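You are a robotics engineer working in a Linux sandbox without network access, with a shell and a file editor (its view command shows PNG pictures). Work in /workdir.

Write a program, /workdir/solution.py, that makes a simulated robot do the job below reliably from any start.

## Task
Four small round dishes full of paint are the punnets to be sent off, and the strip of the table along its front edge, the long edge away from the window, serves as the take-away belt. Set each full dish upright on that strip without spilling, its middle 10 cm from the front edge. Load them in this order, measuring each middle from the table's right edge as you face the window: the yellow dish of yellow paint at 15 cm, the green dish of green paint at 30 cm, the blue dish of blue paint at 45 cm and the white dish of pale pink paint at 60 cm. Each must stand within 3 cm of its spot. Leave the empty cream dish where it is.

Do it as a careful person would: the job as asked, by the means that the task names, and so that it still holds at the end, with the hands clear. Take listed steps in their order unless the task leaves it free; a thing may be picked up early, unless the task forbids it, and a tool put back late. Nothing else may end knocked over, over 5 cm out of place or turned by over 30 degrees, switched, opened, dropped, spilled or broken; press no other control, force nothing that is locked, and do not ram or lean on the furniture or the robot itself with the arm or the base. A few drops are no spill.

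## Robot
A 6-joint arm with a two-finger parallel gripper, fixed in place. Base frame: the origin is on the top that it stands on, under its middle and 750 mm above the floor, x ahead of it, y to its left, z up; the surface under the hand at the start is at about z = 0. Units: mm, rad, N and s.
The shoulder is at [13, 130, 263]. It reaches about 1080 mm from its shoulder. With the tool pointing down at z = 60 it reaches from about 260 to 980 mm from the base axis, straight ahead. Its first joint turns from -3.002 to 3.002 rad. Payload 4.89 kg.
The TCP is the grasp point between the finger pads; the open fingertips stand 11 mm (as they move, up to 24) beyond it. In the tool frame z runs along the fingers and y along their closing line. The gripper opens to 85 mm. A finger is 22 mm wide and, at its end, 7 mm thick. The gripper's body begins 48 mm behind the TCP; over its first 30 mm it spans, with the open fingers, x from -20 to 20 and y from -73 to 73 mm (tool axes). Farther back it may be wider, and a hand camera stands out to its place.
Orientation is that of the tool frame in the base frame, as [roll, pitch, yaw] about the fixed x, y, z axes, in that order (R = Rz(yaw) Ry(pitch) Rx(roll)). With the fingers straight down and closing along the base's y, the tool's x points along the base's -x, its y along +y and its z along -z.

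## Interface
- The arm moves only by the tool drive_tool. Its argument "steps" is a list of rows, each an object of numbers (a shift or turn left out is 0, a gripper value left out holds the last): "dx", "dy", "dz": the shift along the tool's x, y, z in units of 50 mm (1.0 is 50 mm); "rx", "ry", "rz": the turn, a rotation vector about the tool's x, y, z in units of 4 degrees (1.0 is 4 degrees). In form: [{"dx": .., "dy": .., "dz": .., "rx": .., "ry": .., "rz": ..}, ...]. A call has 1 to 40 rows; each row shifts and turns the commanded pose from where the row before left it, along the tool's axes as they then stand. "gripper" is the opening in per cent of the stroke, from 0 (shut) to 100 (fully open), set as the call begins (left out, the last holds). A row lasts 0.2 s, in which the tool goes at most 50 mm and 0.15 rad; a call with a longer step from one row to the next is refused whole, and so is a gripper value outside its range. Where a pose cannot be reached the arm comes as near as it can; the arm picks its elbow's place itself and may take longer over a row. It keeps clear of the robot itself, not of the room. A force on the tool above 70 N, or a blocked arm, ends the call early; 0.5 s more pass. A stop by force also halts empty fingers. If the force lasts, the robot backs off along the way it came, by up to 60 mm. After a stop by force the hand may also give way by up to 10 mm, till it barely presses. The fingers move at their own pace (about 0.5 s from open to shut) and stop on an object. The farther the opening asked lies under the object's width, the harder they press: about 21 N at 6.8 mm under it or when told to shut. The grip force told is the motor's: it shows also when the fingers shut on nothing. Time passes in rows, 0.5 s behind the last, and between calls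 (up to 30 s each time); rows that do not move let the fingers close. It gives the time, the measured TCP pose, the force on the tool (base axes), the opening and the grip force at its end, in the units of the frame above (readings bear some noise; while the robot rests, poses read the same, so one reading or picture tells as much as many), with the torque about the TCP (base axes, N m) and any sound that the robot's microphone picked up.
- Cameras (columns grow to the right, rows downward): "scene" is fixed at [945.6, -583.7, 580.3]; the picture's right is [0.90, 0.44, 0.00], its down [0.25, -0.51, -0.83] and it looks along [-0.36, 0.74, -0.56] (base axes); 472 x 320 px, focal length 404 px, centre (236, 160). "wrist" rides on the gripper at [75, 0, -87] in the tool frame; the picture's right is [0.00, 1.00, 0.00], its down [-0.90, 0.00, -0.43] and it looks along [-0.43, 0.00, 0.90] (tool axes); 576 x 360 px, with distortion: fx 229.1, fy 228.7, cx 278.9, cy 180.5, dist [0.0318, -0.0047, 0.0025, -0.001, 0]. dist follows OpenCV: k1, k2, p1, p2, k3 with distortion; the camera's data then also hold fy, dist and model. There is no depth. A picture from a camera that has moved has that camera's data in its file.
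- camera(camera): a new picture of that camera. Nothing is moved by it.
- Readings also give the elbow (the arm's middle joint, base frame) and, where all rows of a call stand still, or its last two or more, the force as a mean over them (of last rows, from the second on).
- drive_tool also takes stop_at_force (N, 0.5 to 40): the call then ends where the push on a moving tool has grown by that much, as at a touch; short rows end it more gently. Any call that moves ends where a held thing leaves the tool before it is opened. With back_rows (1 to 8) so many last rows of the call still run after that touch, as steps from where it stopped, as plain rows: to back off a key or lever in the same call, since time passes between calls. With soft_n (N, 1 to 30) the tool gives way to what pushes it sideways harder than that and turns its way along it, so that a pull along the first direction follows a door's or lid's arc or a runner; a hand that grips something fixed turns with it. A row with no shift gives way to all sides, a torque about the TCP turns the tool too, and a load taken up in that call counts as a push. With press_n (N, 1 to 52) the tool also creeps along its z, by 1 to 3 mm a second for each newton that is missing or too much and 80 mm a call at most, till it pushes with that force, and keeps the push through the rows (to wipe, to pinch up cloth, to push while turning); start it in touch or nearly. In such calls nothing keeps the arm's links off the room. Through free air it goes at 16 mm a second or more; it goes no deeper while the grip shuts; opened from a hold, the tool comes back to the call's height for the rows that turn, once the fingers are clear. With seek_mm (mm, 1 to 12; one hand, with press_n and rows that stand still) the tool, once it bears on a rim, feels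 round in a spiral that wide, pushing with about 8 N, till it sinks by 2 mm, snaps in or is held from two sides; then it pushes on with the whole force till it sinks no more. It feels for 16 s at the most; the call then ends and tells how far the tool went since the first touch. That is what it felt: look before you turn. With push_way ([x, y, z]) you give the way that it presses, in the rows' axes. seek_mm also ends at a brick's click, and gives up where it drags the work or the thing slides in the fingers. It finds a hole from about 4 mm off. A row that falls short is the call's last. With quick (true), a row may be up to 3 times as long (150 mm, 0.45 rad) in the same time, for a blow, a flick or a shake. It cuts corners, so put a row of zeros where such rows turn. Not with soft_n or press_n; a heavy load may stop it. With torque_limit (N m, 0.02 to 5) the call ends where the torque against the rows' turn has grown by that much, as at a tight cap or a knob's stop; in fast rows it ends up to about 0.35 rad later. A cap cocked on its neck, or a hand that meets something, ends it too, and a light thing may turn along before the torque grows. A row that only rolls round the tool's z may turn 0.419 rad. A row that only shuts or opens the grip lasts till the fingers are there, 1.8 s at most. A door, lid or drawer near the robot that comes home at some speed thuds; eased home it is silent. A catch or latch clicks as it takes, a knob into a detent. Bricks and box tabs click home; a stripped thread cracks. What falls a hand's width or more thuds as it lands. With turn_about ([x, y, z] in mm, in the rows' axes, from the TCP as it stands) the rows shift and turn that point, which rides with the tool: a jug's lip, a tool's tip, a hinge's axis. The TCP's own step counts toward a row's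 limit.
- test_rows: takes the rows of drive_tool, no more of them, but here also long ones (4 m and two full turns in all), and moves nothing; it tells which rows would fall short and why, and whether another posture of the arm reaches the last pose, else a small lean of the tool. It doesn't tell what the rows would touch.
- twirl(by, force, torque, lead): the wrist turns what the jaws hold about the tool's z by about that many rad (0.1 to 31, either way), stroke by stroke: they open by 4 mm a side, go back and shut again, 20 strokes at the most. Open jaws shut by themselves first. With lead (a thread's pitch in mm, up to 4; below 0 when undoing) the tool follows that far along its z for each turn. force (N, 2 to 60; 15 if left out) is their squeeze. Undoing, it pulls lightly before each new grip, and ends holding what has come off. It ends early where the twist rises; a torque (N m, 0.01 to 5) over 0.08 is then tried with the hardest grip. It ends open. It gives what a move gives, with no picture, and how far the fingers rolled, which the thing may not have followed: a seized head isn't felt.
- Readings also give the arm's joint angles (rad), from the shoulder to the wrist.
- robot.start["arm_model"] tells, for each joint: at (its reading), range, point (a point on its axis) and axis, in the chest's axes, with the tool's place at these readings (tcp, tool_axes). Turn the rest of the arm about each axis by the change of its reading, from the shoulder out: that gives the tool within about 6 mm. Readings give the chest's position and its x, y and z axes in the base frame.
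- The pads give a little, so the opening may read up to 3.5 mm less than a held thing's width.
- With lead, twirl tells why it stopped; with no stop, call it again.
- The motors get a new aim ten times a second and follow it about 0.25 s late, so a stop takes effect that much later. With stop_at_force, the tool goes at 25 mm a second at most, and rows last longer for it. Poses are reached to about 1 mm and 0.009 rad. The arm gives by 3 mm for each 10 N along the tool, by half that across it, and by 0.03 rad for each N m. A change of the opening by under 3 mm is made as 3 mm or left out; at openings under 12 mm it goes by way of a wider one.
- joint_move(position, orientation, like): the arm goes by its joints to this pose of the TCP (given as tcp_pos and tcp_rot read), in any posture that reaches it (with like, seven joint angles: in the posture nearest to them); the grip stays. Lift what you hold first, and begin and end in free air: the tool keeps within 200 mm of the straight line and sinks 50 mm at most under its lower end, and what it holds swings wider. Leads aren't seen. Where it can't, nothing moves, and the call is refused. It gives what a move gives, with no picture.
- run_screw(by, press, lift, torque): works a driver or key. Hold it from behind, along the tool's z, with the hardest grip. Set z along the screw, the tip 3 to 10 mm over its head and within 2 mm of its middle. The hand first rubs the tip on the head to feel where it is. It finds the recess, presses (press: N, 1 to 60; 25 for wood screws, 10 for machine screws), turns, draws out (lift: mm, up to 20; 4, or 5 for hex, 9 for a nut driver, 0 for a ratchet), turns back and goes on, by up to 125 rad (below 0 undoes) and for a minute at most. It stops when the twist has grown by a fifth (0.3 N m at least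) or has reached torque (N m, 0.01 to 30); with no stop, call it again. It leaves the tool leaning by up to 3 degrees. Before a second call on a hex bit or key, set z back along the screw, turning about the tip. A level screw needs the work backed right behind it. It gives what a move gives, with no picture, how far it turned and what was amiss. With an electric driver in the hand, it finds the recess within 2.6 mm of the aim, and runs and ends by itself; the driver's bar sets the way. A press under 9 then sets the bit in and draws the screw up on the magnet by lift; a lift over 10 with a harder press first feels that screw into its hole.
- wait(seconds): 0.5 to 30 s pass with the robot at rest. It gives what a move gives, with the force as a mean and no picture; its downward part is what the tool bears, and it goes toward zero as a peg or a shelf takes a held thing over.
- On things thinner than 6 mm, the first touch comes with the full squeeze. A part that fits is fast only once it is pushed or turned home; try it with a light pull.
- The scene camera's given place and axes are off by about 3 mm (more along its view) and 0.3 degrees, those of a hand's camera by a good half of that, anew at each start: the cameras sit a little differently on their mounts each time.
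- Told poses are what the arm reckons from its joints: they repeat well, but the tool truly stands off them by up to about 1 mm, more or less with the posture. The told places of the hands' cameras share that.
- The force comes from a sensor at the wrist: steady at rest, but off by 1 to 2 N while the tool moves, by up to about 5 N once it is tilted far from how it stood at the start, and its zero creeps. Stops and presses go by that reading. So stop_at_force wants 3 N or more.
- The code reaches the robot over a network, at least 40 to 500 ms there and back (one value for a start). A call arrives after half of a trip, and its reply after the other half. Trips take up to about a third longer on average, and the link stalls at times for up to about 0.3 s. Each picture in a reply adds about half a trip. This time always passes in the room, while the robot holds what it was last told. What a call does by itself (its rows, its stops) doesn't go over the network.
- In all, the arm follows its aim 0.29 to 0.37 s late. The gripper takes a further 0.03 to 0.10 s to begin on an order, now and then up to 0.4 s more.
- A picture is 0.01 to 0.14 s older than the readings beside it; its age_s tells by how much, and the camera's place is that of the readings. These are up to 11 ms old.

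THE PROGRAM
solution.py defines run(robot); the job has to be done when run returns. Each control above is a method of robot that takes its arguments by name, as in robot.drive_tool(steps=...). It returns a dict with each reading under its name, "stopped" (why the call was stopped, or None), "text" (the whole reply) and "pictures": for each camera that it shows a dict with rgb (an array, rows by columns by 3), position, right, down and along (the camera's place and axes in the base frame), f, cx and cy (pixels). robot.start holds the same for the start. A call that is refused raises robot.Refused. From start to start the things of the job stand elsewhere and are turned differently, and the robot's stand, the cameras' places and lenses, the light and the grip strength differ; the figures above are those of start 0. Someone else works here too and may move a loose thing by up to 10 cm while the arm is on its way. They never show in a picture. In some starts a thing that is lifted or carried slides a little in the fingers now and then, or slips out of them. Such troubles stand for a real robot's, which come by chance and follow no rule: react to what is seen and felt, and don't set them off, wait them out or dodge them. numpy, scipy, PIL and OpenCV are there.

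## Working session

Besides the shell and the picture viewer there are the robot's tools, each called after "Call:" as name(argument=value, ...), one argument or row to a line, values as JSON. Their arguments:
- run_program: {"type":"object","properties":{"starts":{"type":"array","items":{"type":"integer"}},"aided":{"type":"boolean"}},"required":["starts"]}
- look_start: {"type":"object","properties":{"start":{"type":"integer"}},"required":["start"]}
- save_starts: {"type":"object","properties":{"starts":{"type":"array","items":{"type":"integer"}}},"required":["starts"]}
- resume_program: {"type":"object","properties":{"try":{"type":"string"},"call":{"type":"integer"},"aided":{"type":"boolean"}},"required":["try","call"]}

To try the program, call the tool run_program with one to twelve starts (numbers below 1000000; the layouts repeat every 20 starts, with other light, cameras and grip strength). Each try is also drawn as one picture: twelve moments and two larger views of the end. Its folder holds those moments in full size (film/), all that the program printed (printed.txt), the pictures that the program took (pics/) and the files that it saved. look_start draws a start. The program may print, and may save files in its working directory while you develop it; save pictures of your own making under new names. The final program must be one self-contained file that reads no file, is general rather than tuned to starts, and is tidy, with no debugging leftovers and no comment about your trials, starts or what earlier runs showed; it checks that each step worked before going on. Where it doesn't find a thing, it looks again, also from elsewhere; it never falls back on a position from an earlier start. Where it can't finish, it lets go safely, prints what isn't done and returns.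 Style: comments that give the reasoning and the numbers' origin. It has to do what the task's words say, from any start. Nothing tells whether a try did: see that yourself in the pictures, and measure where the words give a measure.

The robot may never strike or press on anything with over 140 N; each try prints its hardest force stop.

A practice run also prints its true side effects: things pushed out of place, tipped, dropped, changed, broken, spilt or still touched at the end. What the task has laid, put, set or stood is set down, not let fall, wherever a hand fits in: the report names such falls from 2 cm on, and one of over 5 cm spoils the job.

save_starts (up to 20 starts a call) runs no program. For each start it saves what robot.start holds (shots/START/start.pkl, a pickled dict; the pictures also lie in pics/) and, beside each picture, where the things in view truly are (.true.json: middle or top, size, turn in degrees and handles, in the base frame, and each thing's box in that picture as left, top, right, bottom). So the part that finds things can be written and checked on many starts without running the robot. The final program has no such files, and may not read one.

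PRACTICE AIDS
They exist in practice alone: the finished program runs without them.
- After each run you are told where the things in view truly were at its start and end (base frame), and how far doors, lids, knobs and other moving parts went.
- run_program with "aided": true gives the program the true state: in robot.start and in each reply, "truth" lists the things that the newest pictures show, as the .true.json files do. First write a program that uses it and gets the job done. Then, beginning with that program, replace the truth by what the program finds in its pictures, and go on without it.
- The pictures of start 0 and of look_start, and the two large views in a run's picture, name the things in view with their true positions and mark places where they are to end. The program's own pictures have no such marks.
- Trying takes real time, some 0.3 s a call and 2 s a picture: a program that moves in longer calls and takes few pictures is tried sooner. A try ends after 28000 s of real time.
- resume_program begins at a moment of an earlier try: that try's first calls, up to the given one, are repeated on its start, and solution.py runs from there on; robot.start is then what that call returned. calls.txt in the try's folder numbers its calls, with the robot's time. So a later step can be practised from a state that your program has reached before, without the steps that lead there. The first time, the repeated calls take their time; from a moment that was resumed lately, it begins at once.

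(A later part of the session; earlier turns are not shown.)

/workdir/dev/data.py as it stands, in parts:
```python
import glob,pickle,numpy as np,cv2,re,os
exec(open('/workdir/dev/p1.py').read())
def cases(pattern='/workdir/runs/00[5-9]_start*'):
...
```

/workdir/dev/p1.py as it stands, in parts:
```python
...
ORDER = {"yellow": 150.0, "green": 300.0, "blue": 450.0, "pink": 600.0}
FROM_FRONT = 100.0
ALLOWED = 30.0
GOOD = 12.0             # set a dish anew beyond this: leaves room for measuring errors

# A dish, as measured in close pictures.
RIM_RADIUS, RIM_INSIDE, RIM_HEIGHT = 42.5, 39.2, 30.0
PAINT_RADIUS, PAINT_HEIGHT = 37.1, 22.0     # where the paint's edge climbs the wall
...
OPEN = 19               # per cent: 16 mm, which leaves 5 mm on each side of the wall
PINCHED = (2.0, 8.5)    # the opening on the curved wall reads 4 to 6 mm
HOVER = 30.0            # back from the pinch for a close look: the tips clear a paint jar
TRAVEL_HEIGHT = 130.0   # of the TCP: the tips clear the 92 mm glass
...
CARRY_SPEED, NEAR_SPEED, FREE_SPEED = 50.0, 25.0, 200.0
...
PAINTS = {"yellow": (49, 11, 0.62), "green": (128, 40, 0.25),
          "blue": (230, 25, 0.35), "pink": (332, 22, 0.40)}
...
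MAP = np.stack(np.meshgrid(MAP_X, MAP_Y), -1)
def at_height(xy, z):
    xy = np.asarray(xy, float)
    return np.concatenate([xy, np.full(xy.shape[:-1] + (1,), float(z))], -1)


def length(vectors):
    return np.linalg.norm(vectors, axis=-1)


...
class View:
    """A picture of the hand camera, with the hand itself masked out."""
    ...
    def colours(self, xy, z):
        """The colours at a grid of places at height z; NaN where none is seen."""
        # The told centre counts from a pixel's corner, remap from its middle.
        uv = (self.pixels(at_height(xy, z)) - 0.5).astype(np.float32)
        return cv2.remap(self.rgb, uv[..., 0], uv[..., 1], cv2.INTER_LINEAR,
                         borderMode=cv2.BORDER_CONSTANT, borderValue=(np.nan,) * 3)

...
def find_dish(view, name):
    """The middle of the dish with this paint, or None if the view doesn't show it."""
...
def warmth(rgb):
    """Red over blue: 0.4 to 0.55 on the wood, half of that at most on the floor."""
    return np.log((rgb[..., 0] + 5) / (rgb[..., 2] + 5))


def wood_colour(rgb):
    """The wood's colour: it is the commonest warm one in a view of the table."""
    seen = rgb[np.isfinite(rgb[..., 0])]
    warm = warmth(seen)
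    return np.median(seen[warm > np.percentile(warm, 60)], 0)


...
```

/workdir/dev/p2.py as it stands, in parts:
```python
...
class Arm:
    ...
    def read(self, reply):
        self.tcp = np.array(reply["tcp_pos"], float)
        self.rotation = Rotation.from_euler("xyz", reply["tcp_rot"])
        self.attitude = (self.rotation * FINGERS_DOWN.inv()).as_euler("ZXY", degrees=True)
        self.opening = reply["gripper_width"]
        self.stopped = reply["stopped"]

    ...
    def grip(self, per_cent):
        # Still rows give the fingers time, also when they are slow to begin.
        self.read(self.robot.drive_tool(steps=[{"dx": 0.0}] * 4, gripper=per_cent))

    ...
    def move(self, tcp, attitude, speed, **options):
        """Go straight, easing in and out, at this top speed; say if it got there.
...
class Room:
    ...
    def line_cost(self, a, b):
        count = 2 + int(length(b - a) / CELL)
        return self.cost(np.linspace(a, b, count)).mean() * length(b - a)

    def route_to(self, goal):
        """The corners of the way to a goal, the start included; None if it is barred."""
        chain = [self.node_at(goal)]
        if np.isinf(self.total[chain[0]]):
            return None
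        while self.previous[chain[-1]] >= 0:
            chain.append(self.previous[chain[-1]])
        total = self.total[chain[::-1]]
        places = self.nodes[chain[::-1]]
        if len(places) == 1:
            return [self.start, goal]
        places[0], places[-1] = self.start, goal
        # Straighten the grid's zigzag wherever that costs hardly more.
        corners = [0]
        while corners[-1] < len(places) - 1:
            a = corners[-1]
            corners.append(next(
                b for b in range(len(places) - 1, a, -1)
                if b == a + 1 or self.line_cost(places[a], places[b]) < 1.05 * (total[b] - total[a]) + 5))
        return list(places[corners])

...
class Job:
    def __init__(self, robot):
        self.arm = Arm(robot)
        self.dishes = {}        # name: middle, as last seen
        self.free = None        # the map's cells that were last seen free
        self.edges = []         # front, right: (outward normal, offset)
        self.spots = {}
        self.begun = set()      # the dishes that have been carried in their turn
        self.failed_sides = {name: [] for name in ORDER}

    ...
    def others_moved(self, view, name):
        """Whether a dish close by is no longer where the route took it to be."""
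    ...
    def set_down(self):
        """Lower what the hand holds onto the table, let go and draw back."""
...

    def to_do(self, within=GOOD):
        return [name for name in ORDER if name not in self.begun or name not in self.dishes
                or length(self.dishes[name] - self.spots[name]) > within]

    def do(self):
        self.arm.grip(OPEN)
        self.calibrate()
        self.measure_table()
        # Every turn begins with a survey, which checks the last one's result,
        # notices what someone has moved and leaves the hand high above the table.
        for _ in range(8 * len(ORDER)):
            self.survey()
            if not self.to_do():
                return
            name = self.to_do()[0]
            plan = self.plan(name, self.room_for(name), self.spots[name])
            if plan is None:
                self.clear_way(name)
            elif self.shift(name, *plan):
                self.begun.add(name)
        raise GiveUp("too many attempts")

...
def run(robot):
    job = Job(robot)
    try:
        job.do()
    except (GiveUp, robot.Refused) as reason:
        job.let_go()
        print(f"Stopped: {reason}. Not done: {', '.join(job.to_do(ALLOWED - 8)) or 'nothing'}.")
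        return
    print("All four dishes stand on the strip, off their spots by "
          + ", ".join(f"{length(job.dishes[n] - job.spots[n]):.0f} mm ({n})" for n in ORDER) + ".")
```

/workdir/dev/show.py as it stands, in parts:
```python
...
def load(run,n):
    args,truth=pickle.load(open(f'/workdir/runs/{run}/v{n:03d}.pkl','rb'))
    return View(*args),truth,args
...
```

```bash
cd /workdir && cat > dev/margins.py <<'EOF'
import sys,re
exec(open('/workdir/dev/data.py').read().split("if __name__")[0])
for run in sorted(glob.glob(sys.argv[1])):
    if not os.path.exists(run+'/v000.pkl'): continue
    args,_=pickle.load(open(run+'/v000.pkl','rb')); v=View(*args)
    line=run[5:].ljust(15)
    for n in ORDER:
        m=find_dish(v,n)
        if m is None: line+=f' | {n} NONE'; continue
        g=m+np.stack(np.meshgrid(np.arange(-20,21,3.),np.arange(-20,21,3.)),-1)
        hsv=cv2.cvtColor(np.nan_to_num(v.colours(g,22))/255,cv2.COLOR_RGB2HSV).reshape(-1,3)
        h,s,val=np.median(hsv,0); line+=f' | {h:.0f} {s:.2f} {val:.2f}'
    rgb=v.colours(MAP,0); w=wood_colour(rgb)
    hs=cv2.cvtColor((w/255).astype(np.float32)[None,None],cv2.COLOR_RGB2HSV)[0,0]
    fl=np.nanmedian(v.colours(np.stack(np.meshgrid(np.arange(400,1000,10.),np.arange(-230,-180,5.)),-1),0).reshape(-1,3),0)
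    print(line,'| wood %.0f %.2f %.2f warm %.2f floor %.2f'%(*hs,warmth(w),warmth(fl)))
EOF
python dev/margins.py 'runs/00[5-7]_*'
```

```text
005_start0      | 47 0.94 0.92 | 119 0.50 0.24 | 231 0.61 0.37 | 335 0.82 0.90 | wood 34 0.43 0.73 warm 0.53 floor 0.26
005_start18     | 49 0.92 0.93 | 130 0.50 0.25 | 231 0.67 0.43 | 330 0.85 0.89 | wood 33 0.34 0.73 warm 0.41 floor 0.14
006_start15     | 47 0.92 0.92 | 126 0.54 0.23 | 230 0.65 0.38 | 334 0.82 0.89 | wood 34 0.41 0.69 warm 0.50 floor 0.19
006_start2      | 48 0.92 0.82 | 131 0.54 0.21 | 230 0.66 0.36 | 332 0.82 0.78 | wood 35 0.36 0.63 warm 0.42 floor 0.10
006_start3      | 50 0.89 1.00 | 129 0.53 0.27 | 231 0.65 0.45 | 330 0.81 1.00 | wood 33 0.38 0.80 warm 0.46 floor 0.20
006_start7      | 48 0.89 0.99 | 132 0.54 0.26 | 230 0.67 0.43 | 332 0.79 0.98 | wood 34 0.36 0.76 warm 0.43 floor 0.10
006_start8      | 47 0.94 0.87 | 126 0.51 0.22 | 232 0.62 0.36 | 334 0.82 0.83 | wood 32 0.39 0.68 warm 0.48 floor 0.14
006_start9      | 49 0.91 0.83 | 132 0.55 0.22 | 230 0.66 0.38 | 331 0.82 0.78 | wood 34 0.34 0.65 warm 0.40 floor 0.13
007_start1      | 47 0.94 0.96 | 122 0.50 0.25 | 230 0.62 0.39 | 335 0.82 0.92 | wood 35 0.41 0.74 warm 0.51 floor 0.16
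007_start10     | 47 0.92 0.88 | 124 0.53 0.22 | 230 0.66 0.36 | 334 0.84 0.83 | wood 34 0.41 0.68 warm 0.50 floor 0.21
007_start11     | 50 0.87 0.98 | 135 0.55 0.28 | 230 0.69 0.48 | 329 0.79 0.95 | wood 36 0.31 0.77 warm 0.36 floor 0.11
007_start12     | 47 0.91 0.95 | 128 0.52 0.25 | 231 0.64 0.41 | 333 0.82 0.92 | wood 33 0.38 0.73 warm 0.46 floor 0.16
007_start13     | 48 0.92 0.86 | 131 0.55 0.22 | 231 0.67 0.38 | 331 0.86 0.79 | wood 33 0.36 0.65 warm 0.44 floor 0.10
007_start14     | 46 0.92 0.81 | 127 0.56 0.19 | 232 0.67 0.33 | 333 0.83 0.78 | wood 31 0.40 0.61 warm 0.49 floor 0.16
007_start16     | 46 0.94 0.82 | 123 0.53 0.20 | 231 0.66 0.33 | 335 0.83 0.80 | wood 33 0.42 0.63 warm 0.52 floor 0.22
007_start17     | 48 0.93 0.90 | 125 0.54 0.23 | 230 0.65 0.37 | 334 0.82 0.86 | wood 35 0.40 0.70 warm 0.50 floor 0.13
007_start19     | 46 0.95 0.88 | 120 0.52 0.21 | 231 0.63 0.33 | 336 0.82 0.85 | wood 33 0.43 0.69 warm 0.55 floor 0.20
007_start4      | 48 0.91 0.99 | 130 0.52 0.26 | 230 0.66 0.44 | 332 0.80 0.95 | wood 34 0.36 0.76 warm 0.44 floor 0.15
007_start5      | 48 0.91 0.79 | 131 0.56 0.20 | 230 0.70 0.35 | 331 0.81 0.76 | wood 34 0.35 0.60 warm 0.42 floor 0.16
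007_start6      | 46 0.95 0.77 | 122 0.52 0.18 | 231 0.63 0.30 | 336 0.84 0.75 | wood 33 0.44 0.59 warm 0.55 floor 0.19
```

```bash
cd /workdir && python - <<'EOF'
s=open('dev/p2.py').read()
def rep(a,b):
    global s
    assert s.count(a)==1,a
    s=s.replace(a,b)
rep('''        self.begun = set()      # the dishes that have been carried in their turn
''','''        self.carried = []       # the dishes carried towards their spots, the latest last
''')
rep('''    def to_do(self, within=GOOD):
        return [name for name in ORDER if name not in self.begun or name not in self.dishes
                or length(self.dishes[name] - self.spots[name]) > within]
''','''    def is_loaded(self, name):
        if name not in self.carried or name not in self.dishes:
            return False
        # Once its turn is over, a dish is set anew only if someone has moved it.
        limit = WELL_SET if name == self.carried[-1] else STILL_SET
        return length(self.dishes[name] - self.spots[name]) <= limit

    def to_do(self):
        return [name for name in ORDER if not self.is_loaded(name)]
''')
rep("self.begun.add(name)","self.carried.append(name)")
rep("job.to_do(ALLOWED - 8)","job.to_do()")
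open('dev/p2.py','w').write(s)
s=open('dev/p1.py').read()
rep('''ALLOWED = 30.0
GOOD = 12.0             # set a dish anew beyond this: leaves room for measuring errors
''','''# The task allows 30 mm, of which 8 are kept for errors of measuring.
WELL_SET, STILL_SET = 12.0, 22.0
''')
open('dev/p1.py','w').write(s)
EOF
grep -n "ALLOWED\|GOOD\|begun" dev/p1.py dev/p2.py
cat > dev/harness2.py <<'EOF'

# ---- practice harness: makes the program give up
_carry = Job.carry
def _carry2(self, name, route, side):
    if name == 'green':
        if self.dishes['pink'][0] < 490:      # a refusal with the dish in the air
            _carry(self, name, route[:2], side)
            self.arm.robot.drive_tool(steps=[{"dx": 9.0}])
        else:                                  # a dish that can't be found any more
            PAINTS['pink'] = (200, 1, 0.99)
    return _carry(self, name, route, side)
Job.carry = _carry2
EOF
cat dev/p1.py dev/p2.py dev/hook.py dev/harness2.py > solution.py && python -c "import ast;ast.parse(open('solution.py').read())" && echo ok
```

```text
ok
```

Call:
run_program(
  starts=[9,14],
  aided=true,
)

```text
start 9: the program ran to its end; ended at 116 s after 73 calls; force stops 0; side effects: none; picture: runs/009_start9/film.png
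truly, at the start (base frame, mm): mixing dish middle [576.0, 23.0, 15.0], turned 120.0 degrees; mixing dish middle [910.0, 50.0, 15.0], turned 0.0 degrees; mixing dish middle [738.0, 53.0, 15.0], turned -67.0 degrees; mixing dish middle [412.0, 15.0, 15.0], turned -131.0 degrees
truly, at the end (base frame, mm): mixing dish middle [920.0, -61.0, 15.0], turned 121.0 degrees; mixing dish middle [856.0, 30.0, 15.0], turned 0.0 degrees; mixing dish middle [738.0, 53.0, 15.0], turned -67.0 degrees; mixing dish middle [412.0, 15.0, 15.0], turned -131.0 degrees; shape worksheet middle [850.0, 225.0, 0.0], its own corners [[705.0, 115.0, 0.0], [1002.0, 125.0, 0.0], [995.0, 335.0, 0.0], [698.0, 325.0, 0.0]], 100% lying open; thick brush middle [607.0, 201.0, 11.0], turned 90.0 degrees; fine brush middle [585.0, 201.0, 9.0], turned 90.0 degrees; round brush middle [563.0, 201.0, 10.0], turned 90.0 degrees; brush rest middle [585.0, 245.0, 8.0], turned 0.0 degrees
Stopped: row 1 steps farther than a row can; nothing moved. Not done: green, blue, pink.

start 14: the program ran to its end; ended at 183 s after 103 calls; force stops 0; side effects: none; picture: runs/009_start14/film.png
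truly, at the start (base frame, mm): mixing dish middle [690.0, 40.0, 15.0], turned 0.0 degrees; mixing dish middle [989.0, 49.0, 15.0], turned -80.0 degrees; mixing dish middle [850.0, 50.0, 15.0], turned 0.0 degrees; mixing dish middle [512.0, 24.0, 15.0], turned -22.0 degrees
truly, at the end (base frame, mm): mixing dish middle [1023.0, -61.0, 15.0], turned 0.0 degrees; mixing dish middle [873.0, -62.0, 15.0], turned -81.0 degrees; mixing dish middle [850.0, 50.0, 15.0], turned 0.0 degrees; mixing dish middle [512.0, 24.0, 15.0], turned -22.0 degrees; round brush middle [663.0, 201.0, 10.0], turned 90.0 degrees; fine brush middle [685.0, 201.0, 9.0], turned 90.0 degrees; thick brush middle [707.0, 201.0, 11.0], turned 90.0 degrees; brush rest middle [685.0, 245.0, 8.0], turned 0.0 degrees
The yellow dish slid in the fingers; looking again.
Stopped: not found: pink. Not done: blue, pink.
```

```bash
cd /workdir && cat dev/p1.py dev/p2.py > solution.py && (python -m pyflakes solution.py 2>&1 | head) ; awk 'length>100{print FILENAME": "FNR": "length}' solution.py; grep -nE "truth|pickle|open\(|start [0-9]|trial|earlier|debug" solution.py; sed -n '/^class Job/,$p' solution.py
```

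```text
python3.13: No module named pyflakes
solution.py: 451: 106
solution.py: 568: 101
solution.py: 608: 102
solution.py: 730: 104
class Job:
    def __init__(self, robot):
        self.arm = Arm(robot)
        self.dishes = {}        # name: middle, as last seen
        self.free = None        # the map's cells that were last seen free
        self.edges = []         # front, right: (outward normal, offset)
        self.spots = {}
        self.carried = []       # the dishes carried towards their spots, the latest last
        self.failed_sides = {name: [] for name in ORDER}

    def outlooks(self):
        for tcp, attitude in OUTLOOKS:
            self.arm.travel(np.array(tcp, float), np.array(attitude, float))
            yield self.arm.look()

    def survey(self):
        """Find all four dishes anew, and the free table round them."""
        self.dishes, views = {}, []
        for view in self.outlooks():
            views.append(view)
            for name in ORDER:
                if name not in self.dishes and (middle := find_dish(view, name)) is not None:
                    self.dishes[name] = middle
            if len(self.dishes) == len(ORDER):
                self.free = np.any([find_free(v, self.dishes.values()) for v in views], 0)
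                return
        raise GiveUp("not found: " + ", ".join(n for n in ORDER if n not in self.dishes))

    def calibrate(self):
        """Measure how far the camera sits off its told place, which may be several mm.

        That error turns with the hand and a dish doesn't, so views of one dish
        from four sides give both. If they disagree, or glare spoils them, the
        next dish is tried; those 700 mm from the base are the easiest to go round.
        """
        for attempt in range(len(ORDER)):
            self.survey()
            name = sorted(ORDER, key=lambda n: abs(length(self.dishes[n]) - 700))[attempt]
            terms, seen = [], []
            for side in (270, 90, 0, 180):
                pose = pinch_pose(self.dishes[name], side, back=2 * HOVER)
                if not self.arm.can_follow([pose]):
                    continue
                self.arm.travel(*pose)
                view = self.arm.look()
                middle = find_dish(view, name)
                if middle is not None:
                    axes = self.arm.rotation.as_matrix()
                    slope = (middle - view.eye[:2]) / (PAINT_HEIGHT - view.eye[2])
                    terms.append(np.hstack([np.eye(2), np.outer(slope, axes[2]) - axes[:2]]))
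                    seen.append(middle)
            if len(seen) >= 3:
                # The last three equations keep the error small where views say little.
                terms = np.vstack(terms + [0.15 * np.eye(5)[2:]])
                seen = np.concatenate(seen + [np.zeros(3)])
                answer = np.linalg.lstsq(terms, seen, rcond=None)[0]
                if abs(terms @ answer - seen)[:-3].max() < 2.5:
                    self.arm.mount_error = answer[2:]
                    return
        raise GiveUp("the hand camera's views of a dish don't agree")

    def measure_table(self):
        """Find the front and right edges, in two views at least, and so the spots.

        The window is on the robot's left (+y), so the front edge faces -y and
        the right edge +x.
        """
        outwards = [np.array([0.0, -1.0]), np.array([1.0, 0.0])]
        points = [np.zeros((0, 2)), np.zeros((0, 2))]
        for count, view in enumerate(self.outlooks(), 1):
            points = [np.vstack([p, edge_points(view, o)]) for p, o in zip(points, outwards)]
            self.edges = [fit_edge(p, o) for p, o in zip(points, outwards)]
            if count < 2 or None in self.edges:
                continue
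            normals, offsets = map(np.array, zip(*self.edges))
            square = abs(normals[0] @ normals[1]) < 0.05
            if square and all((normals @ middle < offsets).all() for middle in self.dishes.values()):
                self.spots = {name: np.linalg.solve(normals, offsets - [FROM_FRONT, from_right])
                              for name, from_right in ORDER.items()}
                return
        raise GiveUp("the table's front and right edges were not found")

    def room_for(self, name):
        others = [middle for other, middle in self.dishes.items() if other != name]
        return Room(self.dishes[name], others, self.free, self.edges)

    def plan(self, name, room, goal):
        """A route and a side to pinch from that the arm can manage, or None."""
        route = None if goal is None else room.route_to(goal)
        if route is None:
            return None
        for side in room.sides(route, self.failed_sides[name]):
            poses = (self.arm.way_to(*pinch_pose(route[0], side, back=HOVER))
                     + [pinch_pose(corner, side) for corner in route]
                     + [pinch_pose(goal, side, back=HOVER)])
            if self.arm.can_follow(poses):
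                return route, side
        return None

    def others_moved(self, view, name):
        """Whether a dish close by is no longer where the route took it to be."""
        for other, known in self.dishes.items():
            if other != name and (middle := find_dish(view, other)) is not None:
                # Farther off, the low camera sees them too aslant to tell.
                if length(middle - view.eye[:2]) < 220 and length(middle - known) > 15:
                    return True
        return False

    def take(self, name, side):
        """Pinch a dish where it stands. Gives its middle, or None with the hand clear."""
        arm = self.arm
        if not arm.travel(*pinch_pose(self.dishes[name], side, back=HOVER)):
            return None
        view = arm.look()
        middle = find_dish(view, name)
        # A survey is good to about 8 mm; more than that calls for a new plan.
        if middle is None or length(middle - self.dishes[name]) > 12 or self.others_moved(view, name):
            return None
        arm.move(*pinch_pose(middle, side, back=HOVER / 2), NEAR_SPEED)
        if arm.move(*pinch_pose(middle, side), NEAR_SPEED, stop_at_force=4):
            # The tips have only a millimetre to spare over the paint.
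            if abs(arm.tcp[2] - pinch_pose(middle, side)[0][2]) > 0.6:
                arm.move(*pinch_pose(middle, side), NEAR_SPEED)
            straddled = fit_dish(arm.look(), name, middle)
            if straddled is not None and length(straddled - middle) < 4:
                arm.grip(0)
                if arm.holds_wall():
                    return middle
                arm.grip(OPEN)
        arm.withdraw()
        return None

    def carry(self, name, route, side):
        """Lift the pinched dish and carry it, checking on it every 80 mm at most.

        Gives None when it is over the route's end, else what cut the way short.
        """
        arm = self.arm
        stops = [route[0]]
        for a, b in zip(route, route[1:]):
            stops.extend(np.linspace(a, b, 2 + int(length(b - a) / 80))[1:])
        first = None
        for stop in stops:
            tcp, attitude = pinch_pose(stop, side, LIFT)
            there = arm.move(tcp, attitude, NEAR_SPEED / 2 if first is None else CARRY_SPEED)
            if not arm.holds_wall():
                return "slipped out of the fingers"
            if not there:
                return "was held up on its way"
            view = arm.look()
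            expected = stop + (arm.tcp - tcp)[:2]
            seen = fit_dish(view, name, expected, LIFT)
            if seen is None:
                return "doesn't show level in the fingers"
            # The camera looks aslant, so a dish that sinks appears shifted too: by
            # 6 mm if left on the table. Held fast, its picture keeps within 1.5 mm.
            offset = seen - expected
            first = offset if first is None else first
            if length(first) > 4.5 or length(offset - first) > 2.5:
                return "slid in the fingers"
            if self.others_moved(view, name):
                return "has a neighbour that was moved"
        return None

    def set_down(self):
        """Lower what the hand holds onto the table, let go and draw back."""
        arm = self.arm
        if arm.holds_wall():
            # Down to where it was taken; one that has slid meets the table sooner.
            height = pinch_pose(np.zeros(2), 0)[0][2] - 0.5
            arm.move(at_height(arm.tcp[:2], height), arm.attitude, 6.0, stop_at_force=3)
            arm.grip(OPEN)
        # Fingers that have lost the dish stay shut until they are clear of it.
        arm.withdraw()
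        if arm.opening < PINCHED[1]:
            arm.grip(OPEN)

    def shift(self, name, route, side):
        """Move a dish along a route, as far as all goes well; say whether it was taken."""
        middle = self.take(name, side)
        if middle is None:
            trouble = "was not where expected, or not pinched"
        else:
            trouble = self.carry(name, [middle] + route[1:], side)
            self.set_down()
        if trouble:
            # Another side gives another grip, and another view past any glare.
            self.failed_sides[name].append(side)
            print(f"The {name} dish {trouble}; looking again.")
        return middle is not None

    def clear_way(self, name):
        """Move aside a waiting dish, the nearest to this one's spot or way first."""
        way = np.linspace(self.dishes[name], self.spots[name], 20)
        waiting = [other for other in self.to_do() if other != name]
        for other in sorted(waiting, key=lambda n: length(way - self.dishes[n]).min()
                            + length(way[-1] - self.dishes[n])):
            room = self.room_for(other)
            plan = self.plan(other, room, room.lay_by([*way, *self.spots.values()]))
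            if plan is not None and length(plan[0][-1] - plan[0][0]) > 10:
                print(f"Moving the {other} dish out of the {name} one's way.")
                self.shift(other, *plan)
                return
        raise GiveUp(f"no safe way for the {name} dish")

    def is_loaded(self, name):
        if name not in self.carried or name not in self.dishes:
            return False
        # Once its turn is over, a dish is set anew only if someone has moved it.
        limit = WELL_SET if name == self.carried[-1] else STILL_SET
        return length(self.dishes[name] - self.spots[name]) <= limit

    def to_do(self):
        return [name for name in ORDER if not self.is_loaded(name)]

    def do(self):
        self.arm.grip(OPEN)
        self.calibrate()
        self.measure_table()
        # Every turn begins with a survey, which checks the last one's result,
        # notices what someone has moved and leaves the hand high above the table.
        for _ in range(8 * len(ORDER)):
            self.survey()
            if not self.to_do():
                return
            name = self.to_do()[0]
            plan = self.plan(name, self.room_for(name), self.spots[name])
            if plan is None:
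                self.clear_way(name)
            elif self.shift(name, *plan):
                self.carried.append(name)
        raise GiveUp("too many attempts")

    def let_go(self):
        """Leave nothing in the fingers and the hand clear of the table."""
        if self.arm.opening < PINCHED[1]:
            self.set_down()
        if self.arm.tcp[2] < TRAVEL_HEIGHT:
            self.arm.move(at_height(self.arm.tcp[:2], TRAVEL_HEIGHT), self.arm.attitude, 2 * NEAR_SPEED)


def run(robot):
    job = Job(robot)
    try:
        job.do()
    except (GiveUp, robot.Refused) as reason:
        job.let_go()
        print(f"Stopped: {reason}. Not done: {', '.join(job.to_do()) or 'nothing'}.")
        return
    print("All four dishes stand on the strip, off their spots by "
          + ", ".join(f"{length(job.dishes[n] - job.spots[n]):.0f} mm ({n})" for n in ORDER) + ".")
```

```bash
cd /workdir && python - <<'EOF'
s=open('dev/p2.py').read()
def rep(a,b):
    global s
    assert s.count(a)==1,a
    s=s.replace(a,b)
rep('''            corners.append(next(
                b for b in range(len(places) - 1, a, -1)
                if b == a + 1 or self.line_cost(places[a], places[b]) < 1.05 * (total[b] - total[a]) + 5))
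''','''            allowed = 1.05 * (total - total[a]) + 5
            corners.append(next(b for b in range(len(places) - 1, a, -1) if b == a + 1
                                or self.line_cost(places[a], places[b]) < allowed[b]))
''')
rep('''            if square and all((normals @ middle < offsets).all() for middle in self.dishes.values()):
''','''            round_dishes = all((normals @ m < offsets).all() for m in self.dishes.values())
            if square and round_dishes:
''')
rep('''        if middle is None or length(middle - self.dishes[name]) > 12 or self.others_moved(view, name):
            return None
''','''        if (middle is None or length(middle - self.dishes[name]) > 12
                or self.others_moved(view, name)):
            return None
''')
rep('''        if self.arm.opening < PINCHED[1]:
            self.set_down()
        if self.arm.tcp[2] < TRAVEL_HEIGHT:
            self.arm.move(at_height(self.arm.tcp[:2], TRAVEL_HEIGHT), self.arm.attitude, 2 * NEAR_SPEED)
''','''        arm = self.arm
        if arm.opening < PINCHED[1]:
            self.set_down()
        if arm.tcp[2] < TRAVEL_HEIGHT:
            arm.move(at_height(arm.tcp[:2], TRAVEL_HEIGHT), arm.attitude, 2 * NEAR_SPEED)
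''')
rep('"doesn\'t show level in the fingers"','"is not seen where the fingers should hold it"')
rep('"slid in the fingers"','"seems to have slid in the fingers"')
rep('''    def do(self):
        self.arm.grip(OPEN)
''','''    def do(self):
        self.arm.grip(OPEN)
''')
rep('''        # notices what someone has moved and leaves the hand high above the table.
''','''        # notices what someone has moved and leaves the hand high above the table.
        # A dish takes one turn, and one more for each slip: eight are ample.
''')
open('dev/p2.py','w').write(s)
s=open('dev/p1.py').read()
rep("PINCHED = (2.0, 8.5)    # the opening on the curved wall reads 4 to 6 mm","PINCHED = (1.5, 8.5)    # the opening reads 4 to 6 mm on the curved wall, 0 on nothing")
rep('''# A dish, as measured in close pictures.
''','''# A dish's shape, from close pictures of it.
''')
open('dev/p1.py','w').write(s)
EOF
cat dev/p1.py dev/p2.py > solution.py && python -c "
import ast;t=ast.parse(open('solution.py').read())
names={n.id for n in ast.walk(t) if isinstance(n,ast.Name) and isinstance(n.ctx,ast.Load)}|{n.attr for n in ast.walk(t) if isinstance(n,ast.Attribute)}
defs={n.name for n in ast.walk(t) if isinstance(n,(ast.FunctionDef,ast.ClassDef))}|{x.id for n in t.body if isinstance(n,ast.Assign) for tt in n.targets for x in ast.walk(tt) if isinstance(x,ast.Name)}
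print('unused:',defs-names)"; awk 'length>100{print FNR": "length}' solution.py; md5sum solution.py; wc -l solution.py
```

```text
unused: {'__init__', 'run'}
a541a4667c52ce003c67d512b25b9d77  solution.py
746 solution.py
```

Call:
run_program(
  starts=[1040,2181,3322,4463,5604,6745,7886,9027,10168,11309,12450,13591],
)

```text
start 1040: the program ran to its end; ended at 229 s after 121 calls; force stops 0; side effects: none; picture: runs/010_start1040/film.png
truly, at the start (base frame, mm): mixing dish middle [640.0, 40.0, 15.0], turned 0.0 degrees; painting table top [400.0, 250.0, 0.0], turned 0.0 degrees; mixing dish middle [960.0, 50.0, 15.0], turned 0.0 degrees; mixing dish middle [800.0, 50.0, 15.0], turned 0.0 degrees; mixing dish middle [507.0, 76.0, 15.0], turned 9.0 degrees
truly, at the end (base frame, mm): mixing dish middle [969.0, -60.0, 15.0], turned -1.0 degrees; painting table top [400.0, 250.0, 0.0], turned 0.0 degrees; mixing dish middle [819.0, -61.0, 15.0], turned -1.0 degrees; mixing dish middle [670.0, -60.0, 15.0], turned -1.0 degrees; mixing dish middle [519.0, -61.0, 15.0], turned 10.0 degrees
All four dishes stand on the strip, off their spots by 1 mm (yellow), 1 mm (green), 1 mm (blue), 1 mm (pink).

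start 2181: the program ran to its end; ended at 254 s after 173 calls; force stops 0; side effects: none; picture: runs/010_start2181/film.png
truly, at the start (base frame, mm): mixing dish middle [641.0, 39.0, 15.0], turned -102.0 degrees; mixing dish middle [910.0, 50.0, 15.0], turned 0.0 degrees; mixing dish middle [769.0, 60.0, 15.0], turned -173.0 degrees; mixing dish middle [464.0, 32.0, 15.0], turned 175.0 degrees
truly, at the end (base frame, mm): mixing dish middle [920.0, -60.0, 15.0], turned -106.0 degrees; mixing dish middle [769.0, -61.0, 15.0], turned 0.0 degrees; mixing dish middle [619.0, -60.0, 15.0], turned -173.0 degrees; mixing dish middle [469.0, -60.0, 15.0], turned 176.0 degrees
The yellow dish seems to have slid in the fingers; looking again.
The yellow dish seems to have slid in the fingers; looking again.
The yellow dish is not seen where the fingers should hold it; looking again.
All four dishes stand on the strip, off their spots by 1 mm (yellow), 1 mm (green), 1 mm (blue), 0 mm (pink).

start 3322: the program ran to its end; ended at 192 s after 119 calls; force stops 0; side effects: none; picture: runs/010_start3322/film.png
truly, at the start (base frame, mm): mixing dish middle [633.0, 42.0, 15.0], turned -94.0 degrees; painting table top [350.0, 250.0, 0.0], turned 0.0 degrees; mixing dish middle [877.0, 59.0, 15.0], turned 69.0 degrees; mixing dish middle [750.0, 50.0, 15.0], turned 0.0 degrees; mixing dish middle [429.0, 24.0, 15.0], turned -42.0 degrees; round brush middle [563.0, 201.0, 10.0], turned 90.0 degrees; brush rest middle [585.0, 245.0, 8.0], turned 0.0 degrees; fine brush middle [585.0, 201.0, 9.0], turned 90.0 degrees; rinsing glass middle [565.0, 400.0, 46.0], turned 0.0 degrees; thick brush middle [607.0, 201.0,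 11.0], turned 90.0 degrees; jar cap middle [344.0, 222.0, 33.0], turned -122.0 degrees; paint jar middle [344.0, 222.0, 18.0], turned -122.0 degrees; letter worksheet middle [341.0, 237.0, 0.0], its own corners [[193.0, 132.0, 0.0], [490.0, 132.0, 0.0], [490.0, 342.0, 0.0], [193.0, 342.0, 0.0]], 100% lying open; jar cap middle [326.0, 169.0, 33.0], turned 35.0 degrees; paint jar middle [326.0, 169.0, 18.0], turned 35.0 degrees; paint jar middle [264.0, 253.0, 18.0], turned 0.0 degrees
truly, at the end (base frame, mm): mixing dish middle [918.0, -58.0, 15.0], turned -92.0 degrees; painting table top [350.0, 250.0, 0.0], turned 0.0 degrees; mixing dish middle [769.0, -59.0, 15.0], turned 69.0 degrees; mixing dish middle [618.0, -60.0, 15.0], turned 3.0 degrees; mixing dish middle [469.0, -59.0, 15.0], turned -44.0 degrees
All four dishes stand on the strip, off their spots by 4 mm (yellow), 2 mm (green), 2 mm (blue), 2 mm (pink).

start 4463: the program ran to its end; ended at 214 s after 141 calls; force stops 0; side effects: none; picture: runs/010_start4463/film.png
truly, at the start (base frame, mm): mixing dish middle [679.0, 38.0, 15.0], turned -4.0 degrees; painting table top [400.0, 250.0, 0.0], turned 0.0 degrees; mixing dish middle [960.0, 50.0, 15.0], turned 0.0 degrees; mixing dish middle [800.0, 50.0, 15.0], turned 0.0 degrees; mixing dish middle [472.0, 82.0, 15.0], turned -3.0 degrees
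truly, at the end (base frame, mm): mixing dish middle [972.0, -60.0, 15.0], turned -3.0 degrees; painting table top [400.0, 250.0, 0.0], turned 0.0 degrees; mixing dish middle [821.0, -60.0, 15.0], turned -2.0 degrees; mixing dish middle [670.0, -59.0, 15.0], turned -2.0 degrees; mixing dish middle [520.0, -58.0, 15.0], turned -8.0 degrees
The pink dish is not seen where the fingers should hold it; looking again.
All four dishes stand on the strip, off their spots by 3 mm (yellow), 1 mm (green), 1 mm (blue), 1 mm (pink).

start 5604: the program ran to its end; ended at 195 s after 133 calls; force stops 0; side effects: none; picture: runs/010_start5604/film.png
truly, at the start (base frame, mm): mixing dish middle [643.0, 31.0, 15.0], turned 88.0 degrees; painting table top [400.0, 250.0, 0.0], turned 0.0 degrees; mixing dish middle [948.0, 50.0, 15.0], turned 91.0 degrees; mixing dish middle [821.0, 50.0, 15.0], turned -26.0 degrees; mixing dish middle [526.0, 16.0, 15.0], turned 124.0 degrees; jar cap middle [376.0, 169.0, 33.0], turned 35.0 degrees; paint jar middle [376.0, 169.0, 18.0], turned 35.0 degrees; jar cap middle [394.0, 222.0, 33.0], turned -122.0 degrees; paint jar middle [394.0, 222.0, 18.0], turned -122.0 degrees; paint jar middle [316.0, 187.0, 18.0], turned 0.0 degrees; letter worksheet middle [391.0, 237.0, 0.0], its own corners [[243.0, 132.0, 0.0], [540.0, 132.0, 0.0], [540.0, 342.0, 0.0], [243.0, 342.0, 0.0]], 100% lying open; paint jar middle [315.0, 220.0, 18.0], turned 0.0 degrees; round brush middle [613.0, 201.0, 10.0], turned 90.0 degrees; paint jar middle [314.0, 253.0, 18.0], turned 0.0 degrees; fine brush middle [635.0, 201.0, 9.0], turned 90.0 degrees; thick brush middle [657.0, 201.0, 11.0], turned 90.0 degrees
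truly, at the end (base frame, mm): mixing dish middle [970.0, -59.0, 15.0], turned 88.0 degrees; painting table top [400.0, 250.0, 0.0], turned 0.0 degrees; mixing dish middle [820.0, -60.0, 15.0], turned 90.0 degrees; mixing dish middle [670.0, -58.0, 15.0], turned -26.0 degrees; mixing dish middle [520.0, -60.0, 15.0], turned 124.0 degrees
All four dishes stand on the strip, off their spots by 1 mm (yellow), 0 mm (green), 3 mm (blue), 1 mm (pink).

start 6745: the program ran to its end; ended at 302 s after 196 calls; force stops 0; side effects: none; picture: runs/010_start6745/film.png
truly, at the start (base frame, mm): mixing dish middle [664.0, 35.0, 15.0], turned -56.0 degrees; painting table top [400.0, 250.0, 0.0], turned 0.0 degrees; mixing dish middle [960.0, 50.0, 15.0], turned 0.0 degrees; mixing dish middle [830.0, 61.0, 15.0], turned -179.0 degrees; mixing dish middle [530.0, 30.0, 15.0], turned 12.0 degrees; jar cap middle [394.0, 222.0, 33.0], turned -122.0 degrees; paint jar middle [313.0, 289.0, 18.0], turned 0.0 degrees; paint jar middle [314.0, 253.0, 18.0], turned 0.0 degrees; paint jar middle [394.0, 222.0, 18.0], turned -122.0 degrees; letter worksheet middle [391.0, 237.0, 0.0], its own corners [[243.0, 132.0, 0.0], [540.0, 132.0, 0.0], [540.0, 342.0, 0.0], [243.0, 342.0, 0.0]], 100% lying open; paint jar middle [315.0, 220.0, 18.0], turned 0.0 degrees; jar cap middle [376.0, 169.0, 33.0], turned 35.0 degrees; paint jar middle [316.0, 187.0, 18.0], turned 0.0 degrees; paint jar middle [376.0, 169.0, 18.0], turned 35.0 degrees; jar cap middle [206.0, 307.0, 6.0], turned -20.0 degrees; rinsing glass middle [615.0, 400.0, 46.0], turned 0.0 degrees
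truly, at the end (base frame, mm): mixing dish middle [969.0, -60.0, 15.0], turned -59.0 degrees; painting table top [400.0, 250.0, 0.0], turned 0.0 degrees; mixing dish middle [818.0, -59.0, 15.0], turned -3.0 degrees; mixing dish middle [668.0, -58.0, 15.0], turned -179.0 degrees; mixing dish middle [518.0, -58.0, 15.0], turned 11.0 degrees
The yellow dish seems to have slid in the fingers; looking again.
The green dish slipped out of the fingers; looking again.
The green dish seems to have slid in the fingers; looking again.
The green dish was not where expected, or not pinched; looking again.
All four dishes stand on the strip, off their spots by 1 mm (yellow), 2 mm (green), 1 mm (blue), 1 mm (pink).

start 7886: the program ran to its end; ended at 194 s after 123 calls; force stops 0; side effects: none; picture: runs/010_start7886/film.png
truly, at the start (base frame, mm): mixing dish middle [595.0, 23.0, 15.0], turned -73.0 degrees; painting table top [350.0, 250.0, 0.0], turned 0.0 degrees; mixing dish middle [910.0, 50.0, 15.0], turned 0.0 degrees; mixing dish middle [768.0, 61.0, 15.0], turned 3.0 degrees; mixing dish middle [486.0, 59.0, 15.0], turned -1.0 degrees; jar cap middle [326.0, 169.0, 33.0], turned 35.0 degrees; jar cap middle [344.0, 222.0, 33.0], turned -122.0 degrees; paint jar middle [326.0, 169.0, 18.0], turned 35.0 degrees; paint jar middle [344.0, 222.0, 18.0], turned -122.0 degrees; letter worksheet middle [341.0, 237.0, 0.0], its own corners [[193.0, 132.0, 0.0], [490.0, 132.0, 0.0], [490.0, 342.0, 0.0], [193.0, 342.0, 0.0]], 100% lying open; round brush middle [563.0, 201.0, 10.0], turned 90.0 degrees; paint jar middle [266.0, 187.0, 18.0], turned 0.0 degrees; fine brush middle [585.0, 201.0, 9.0], turned 90.0 degrees; paint jar middle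 [265.0, 220.0, 18.0], turned 0.0 degrees; thick brush middle [607.0, 201.0, 11.0], turned 90.0 degrees; paint jar middle [264.0, 253.0, 18.0], turned 0.0 degrees
truly, at the end (base frame, mm): mixing dish middle [922.0, -60.0, 15.0], turned -71.0 degrees; painting table top [350.0, 250.0, 0.0], turned 0.0 degrees; mixing dish middle [771.0, -61.0, 15.0], turned 1.0 degrees; mixing dish middle [622.0, -61.0, 15.0], turned 4.0 degrees; mixing dish middle [471.0, -61.0, 15.0], turned -1.0 degrees
All four dishes stand on the strip, off their spots by 1 mm (yellow), 1 mm (green), 1 mm (blue), 2 mm (pink).

start 9027: the program ran to its end; ended at 181 s after 124 calls; force stops 0; side effects: none; picture: runs/010_start9027/film.png
truly, at the start (base frame, mm): 
truly, at the end (base frame, mm): mixing dish middle [1020.0, -60.0, 15.0], turned 78.0 degrees; painting table top [450.0, 250.0, 0.0], turned 0.0 degrees; mixing dish middle [868.0, -60.0, 15.0], turned 177.0 degrees; mixing dish middle [718.0, -60.0, 15.0], turned -1.0 degrees; mixing dish middle [569.0, -61.0, 15.0], turned 82.0 degrees
All four dishes stand on the strip, off their spots by 1 mm (yellow), 1 mm (green), 0 mm (blue), 1 mm (pink).

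start 10168: the program ran to its end; ended at 249 s after 124 calls; force stops 0; side effects: none; picture: runs/010_start10168/film.png
truly, at the start (base frame, mm): mixing dish middle [603.0, 28.0, 15.0], turned -72.0 degrees; painting table top [350.0, 250.0, 0.0], turned 0.0 degrees; mixing dish middle [910.0, 50.0, 15.0], turned 0.0 degrees; mixing dish middle [750.0, 50.0, 15.0], turned 0.0 degrees; mixing dish middle [438.0, 43.0, 15.0], turned -131.0 degrees; round brush middle [563.0, 201.0, 10.0], turned 90.0 degrees; fine brush middle [585.0, 201.0, 9.0], turned 90.0 degrees; thick brush middle [607.0, 201.0, 11.0], turned 90.0 degrees; brush rest middle [585.0, 245.0, 8.0], turned 0.0 degrees; jar cap middle [344.0, 222.0, 33.0], turned -122.0 degrees; jar cap middle [326.0, 169.0, 33.0], turned 35.0 degrees; paint jar middle [344.0, 222.0, 18.0], turned -122.0 degrees; paint jar middle [326.0, 169.0, 18.0], turned 35.0 degrees; letter worksheet middle [341.0, 237.0, 0.0], its own corners [[193.0, 132.0, 0.0], [490.0, 132.0, 0.0], [490.0, 342.0, 0.0], [193.0, 342.0, 0.0]], 100% lying open; rinsing glass middle [565.0, 400.0, 46.0], turned 0.0 degrees; paint jar middle [266.0, 187.0, 18.0], turned 0.0 degrees
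truly, at the end (base frame, mm): mixing dish middle [920.0, -61.0, 15.0], turned -72.0 degrees; painting table top [350.0, 250.0, 0.0], turned 0.0 degrees; mixing dish middle [770.0, -60.0, 15.0], turned -2.0 degrees; mixing dish middle [620.0, -60.0, 15.0], turned 1.0 degrees; mixing dish middle [470.0, -60.0, 15.0], turned -130.0 degrees
All four dishes stand on the strip, off their spots by 1 mm (yellow), 0 mm (green), 1 mm (blue), 1 mm (pink).

start 11309: the program ran to its end; ended at 204 s after 124 calls; force stops 0; side effects: none; picture: runs/010_start11309/film.png
truly, at the start (base frame, mm): mixing dish middle [576.0, 23.0, 15.0], turned 120.0 degrees; painting table top [350.0, 250.0, 0.0], turned 0.0 degrees; mixing dish middle [910.0, 50.0, 15.0], turned 0.0 degrees; mixing dish middle [738.0, 53.0, 15.0], turned -67.0 degrees; mixing dish middle [412.0, 15.0, 15.0], turned -131.0 degrees; round brush middle [563.0, 201.0, 10.0], turned 90.0 degrees; fine brush middle [585.0, 201.0, 9.0], turned 90.0 degrees; thick brush middle [607.0, 201.0, 11.0], turned 90.0 degrees; brush rest middle [585.0, 245.0, 8.0], turned 0.0 degrees; rinsing glass middle [565.0, 400.0, 46.0], turned 0.0 degrees; jar cap middle [344.0, 222.0, 33.0], turned -122.0 degrees; paint jar middle [344.0, 222.0, 18.0], turned -122.0 degrees; jar cap middle [326.0, 169.0, 33.0], turned 35.0 degrees; letter worksheet middle [341.0, 237.0, 0.0], its own corners [[193.0, 132.0, 0.0], [490.0, 132.0, 0.0], [490.0, 342.0, 0.0], [193.0, 342.0, 0.0]], 100% lying open; paint jar middle [326.0, 169.0, 18.0], turned 35.0 degrees; shape worksheet middle [850.0, 225.0, 0.0], its own corners [[705.0, 115.0, 0.0], [1002.0, 125.0, 0.0], [995.0, 335.0, 0.0], [698.0, 325.0, 0.0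]], 100% lying open
truly, at the end (base frame, mm): mixing dish middle [921.0, -60.0, 15.0], turned 118.0 degrees; painting table top [350.0, 250.0, 0.0], turned 0.0 degrees; mixing dish middle [771.0, -59.0, 15.0], turned -1.0 degrees; mixing dish middle [620.0, -60.0, 15.0], turned -68.0 degrees; mixing dish middle [471.0, -61.0, 15.0], turned -131.0 degrees
All four dishes stand on the strip, off their spots by 1 mm (yellow), 1 mm (green), 1 mm (blue), 1 mm (pink).

start 12450: the program ran to its end; ended at 225 s after 135 calls; force stops 0; side effects: none; picture: runs/010_start12450/film.png
truly, at the start (base frame, mm): mixing dish middle [700.0, 21.0, 15.0], turned 3.0 degrees; painting table top [400.0, 250.0, 0.0], turned 0.0 degrees; mixing dish middle [960.0, 50.0, 15.0], turned 0.0 degrees; mixing dish middle [842.0, 61.0, 15.0], turned -82.0 degrees; mixing dish middle [475.0, 29.0, 15.0], turned -151.0 degrees; jar cap middle [376.0, 169.0, 33.0], turned 35.0 degrees; paint jar middle [376.0, 169.0, 18.0], turned 35.0 degrees; jar cap middle [394.0, 222.0, 33.0], turned -122.0 degrees; round brush middle [613.0, 201.0, 10.0], turned 90.0 degrees; fine brush middle [635.0, 201.0, 9.0], turned 90.0 degrees; paint jar middle [394.0, 222.0, 18.0], turned -122.0 degrees; thick brush middle [657.0, 201.0, 11.0], turned 90.0 degrees; paint jar middle [316.0, 187.0, 18.0], turned 0.0 degrees; letter worksheet middle [391.0, 237.0, 0.0], its own corners [[243.0, 132.0, 0.0], [540.0, 132.0, 0.0], [540.0, 342.0, 0.0], [243.0, 342.0, 0.0]], 100% lying open; brush rest middle [635.0, 245.0, 8.0], turned 0.0 degrees; paint jar middle [315.0, 220.0, 18.0], turned 0.0 degrees
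truly, at the end (base frame, mm): mixing dish middle [972.0, -59.0, 15.0], turned 3.0 degrees; painting table top [400.0, 250.0, 0.0], turned 0.0 degrees; mixing dish middle [822.0, -59.0, 15.0], turned 0.0 degrees; mixing dish middle [672.0, -59.0, 15.0], turned -83.0 degrees; mixing dish middle [522.0, -58.0, 15.0], turned -152.0 degrees
All four dishes stand on the strip, off their spots by 2 mm (yellow), 2 mm (green), 2 mm (blue), 3 mm (pink).

start 13591: the program ran to its end; ended at 222 s after 147 calls; force stops 0; side effects: none; picture: runs/010_start13591/film.png
truly, at the start (base frame, mm): mixing dish middle [716.0, 31.0, 15.0], turned -66.0 degrees; painting table top [450.0, 250.0, 0.0], turned 0.0 degrees; mixing dish middle [978.0, 60.0, 15.0], turned 85.0 degrees; mixing dish middle [833.0, 51.0, 15.0], turned 84.0 degrees; mixing dish middle [551.0, 51.0, 15.0], turned -67.0 degrees; jar cap middle [444.0, 222.0, 33.0], turned -122.0 degrees; jar cap middle [426.0, 169.0, 33.0], turned 35.0 degrees; paint jar middle [444.0, 222.0, 18.0], turned -122.0 degrees; paint jar middle [426.0, 169.0, 18.0], turned 35.0 degrees; letter worksheet middle [441.0, 237.0, 0.0], its own corners [[293.0, 132.0, 0.0], [590.0, 132.0, 0.0], [590.0, 342.0, 0.0], [293.0, 342.0, 0.0]], 100% lying open; paint jar middle [365.0, 220.0, 18.0], turned 0.0 degrees; paint jar middle [366.0, 187.0, 18.0], turned 0.0 degrees; paint jar middle [364.0, 253.0, 18.0], turned 0.0 degrees; round brush middle [663.0, 201.0, 10.0], turned 90.0 degrees; paint jar middle [363.0, 289.0, 18.0], turned 0.0 degrees; fine brush middle [685.0, 201.0, 9.0], turned 90.0 degrees
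truly, at the end (base frame, mm): mixing dish middle [1021.0, -59.0, 15.0], turned -65.0 degrees; painting table top [450.0, 250.0, 0.0], turned 0.0 degrees; mixing dish middle [870.0, -59.0, 15.0], turned 87.0 degrees; mixing dish middle [722.0, -60.0, 15.0], turned 87.0 degrees; mixing dish middle [571.0, -60.0, 15.0], turned -70.0 degrees
The green dish slipped out of the fingers; looking again.
The blue dish slipped out of the fingers; looking again.
All four dishes stand on the strip, off their spots by 1 mm (yellow), 1 mm (green), 2 mm (blue), 1 mm (pink).
```

View /workdir/runs/010_start6745/film.png

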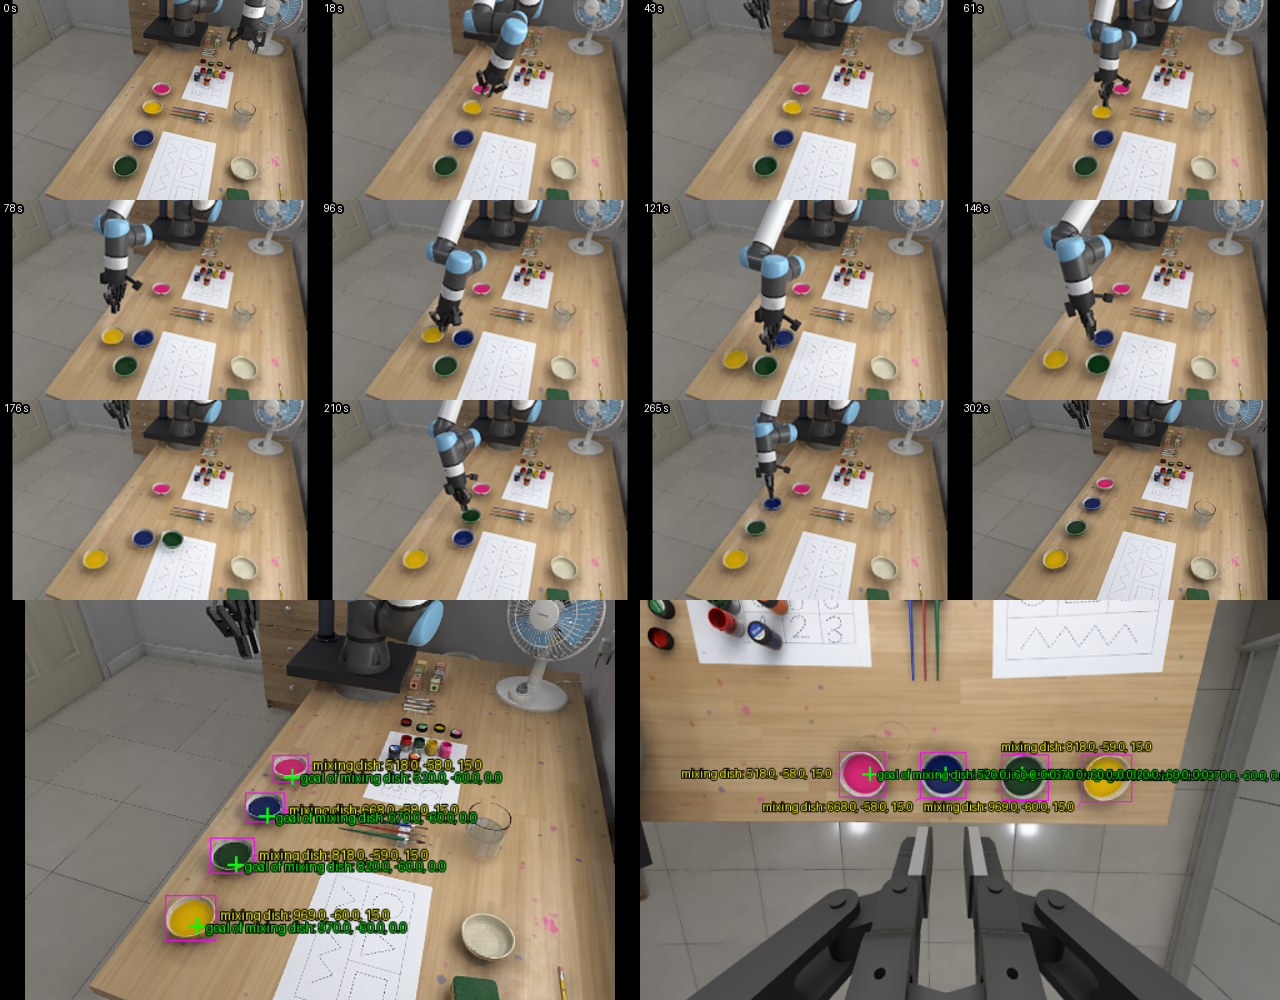

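```bash
cd /workdir && ls runs/010_start6745/pics | head -4; ls runs/010_start6745/pics | wc -l; cut -c1-110 runs/010_start6745/calls.txt | sed -n '95,140p'
```

```text
000_scene.json
000_scene.png
000_wrist.json
000_wrist.png
124
95 147.4 s drive_tool
96 147.6 s camera
97 149.6 s drive_tool
98 151.4 s drive_tool
99 151.6 s camera
100 153.5 s drive_tool
101 155.5 s drive_tool
102 155.7 s camera
103 158.5 s drive_tool
104 158.6 s camera
105 161.0 s drive_tool
106 161.2 s camera
107 164.6 s drive_tool
108 164.7 s camera
109 167.7 s drive_tool
110 169.5 s drive_tool
111 171.3 s drive_tool
112 172.7 s drive_tool
113 176.3 s drive_tool
114 176.5 s camera
115 176.9 s test_rows
116 180.8 s drive_tool
117 182.2 s drive_tool
118 182.3 s camera
119 184.0 s drive_tool
120 187.8 s drive_tool
121 188.0 s camera
122 188.4 s test_rows
123 192.2 s drive_tool
124 193.6 s drive_tool
125 193.8 s camera
126 195.8 s drive_tool
127 197.6 s drive_tool
128 197.8 s camera
129 199.7 s drive_tool
130 201.7 s drive_tool
131 201.9 s camera
132 204.7 s drive_tool
133 204.8 s camera
134 207.8 s drive_tool
135 208.0 s camera
136 210.3 s drive_tool
137 210.5 s camera
138 212.9 s drive_tool
139 213.1 s camera
140 215.4 s drive_tool
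```

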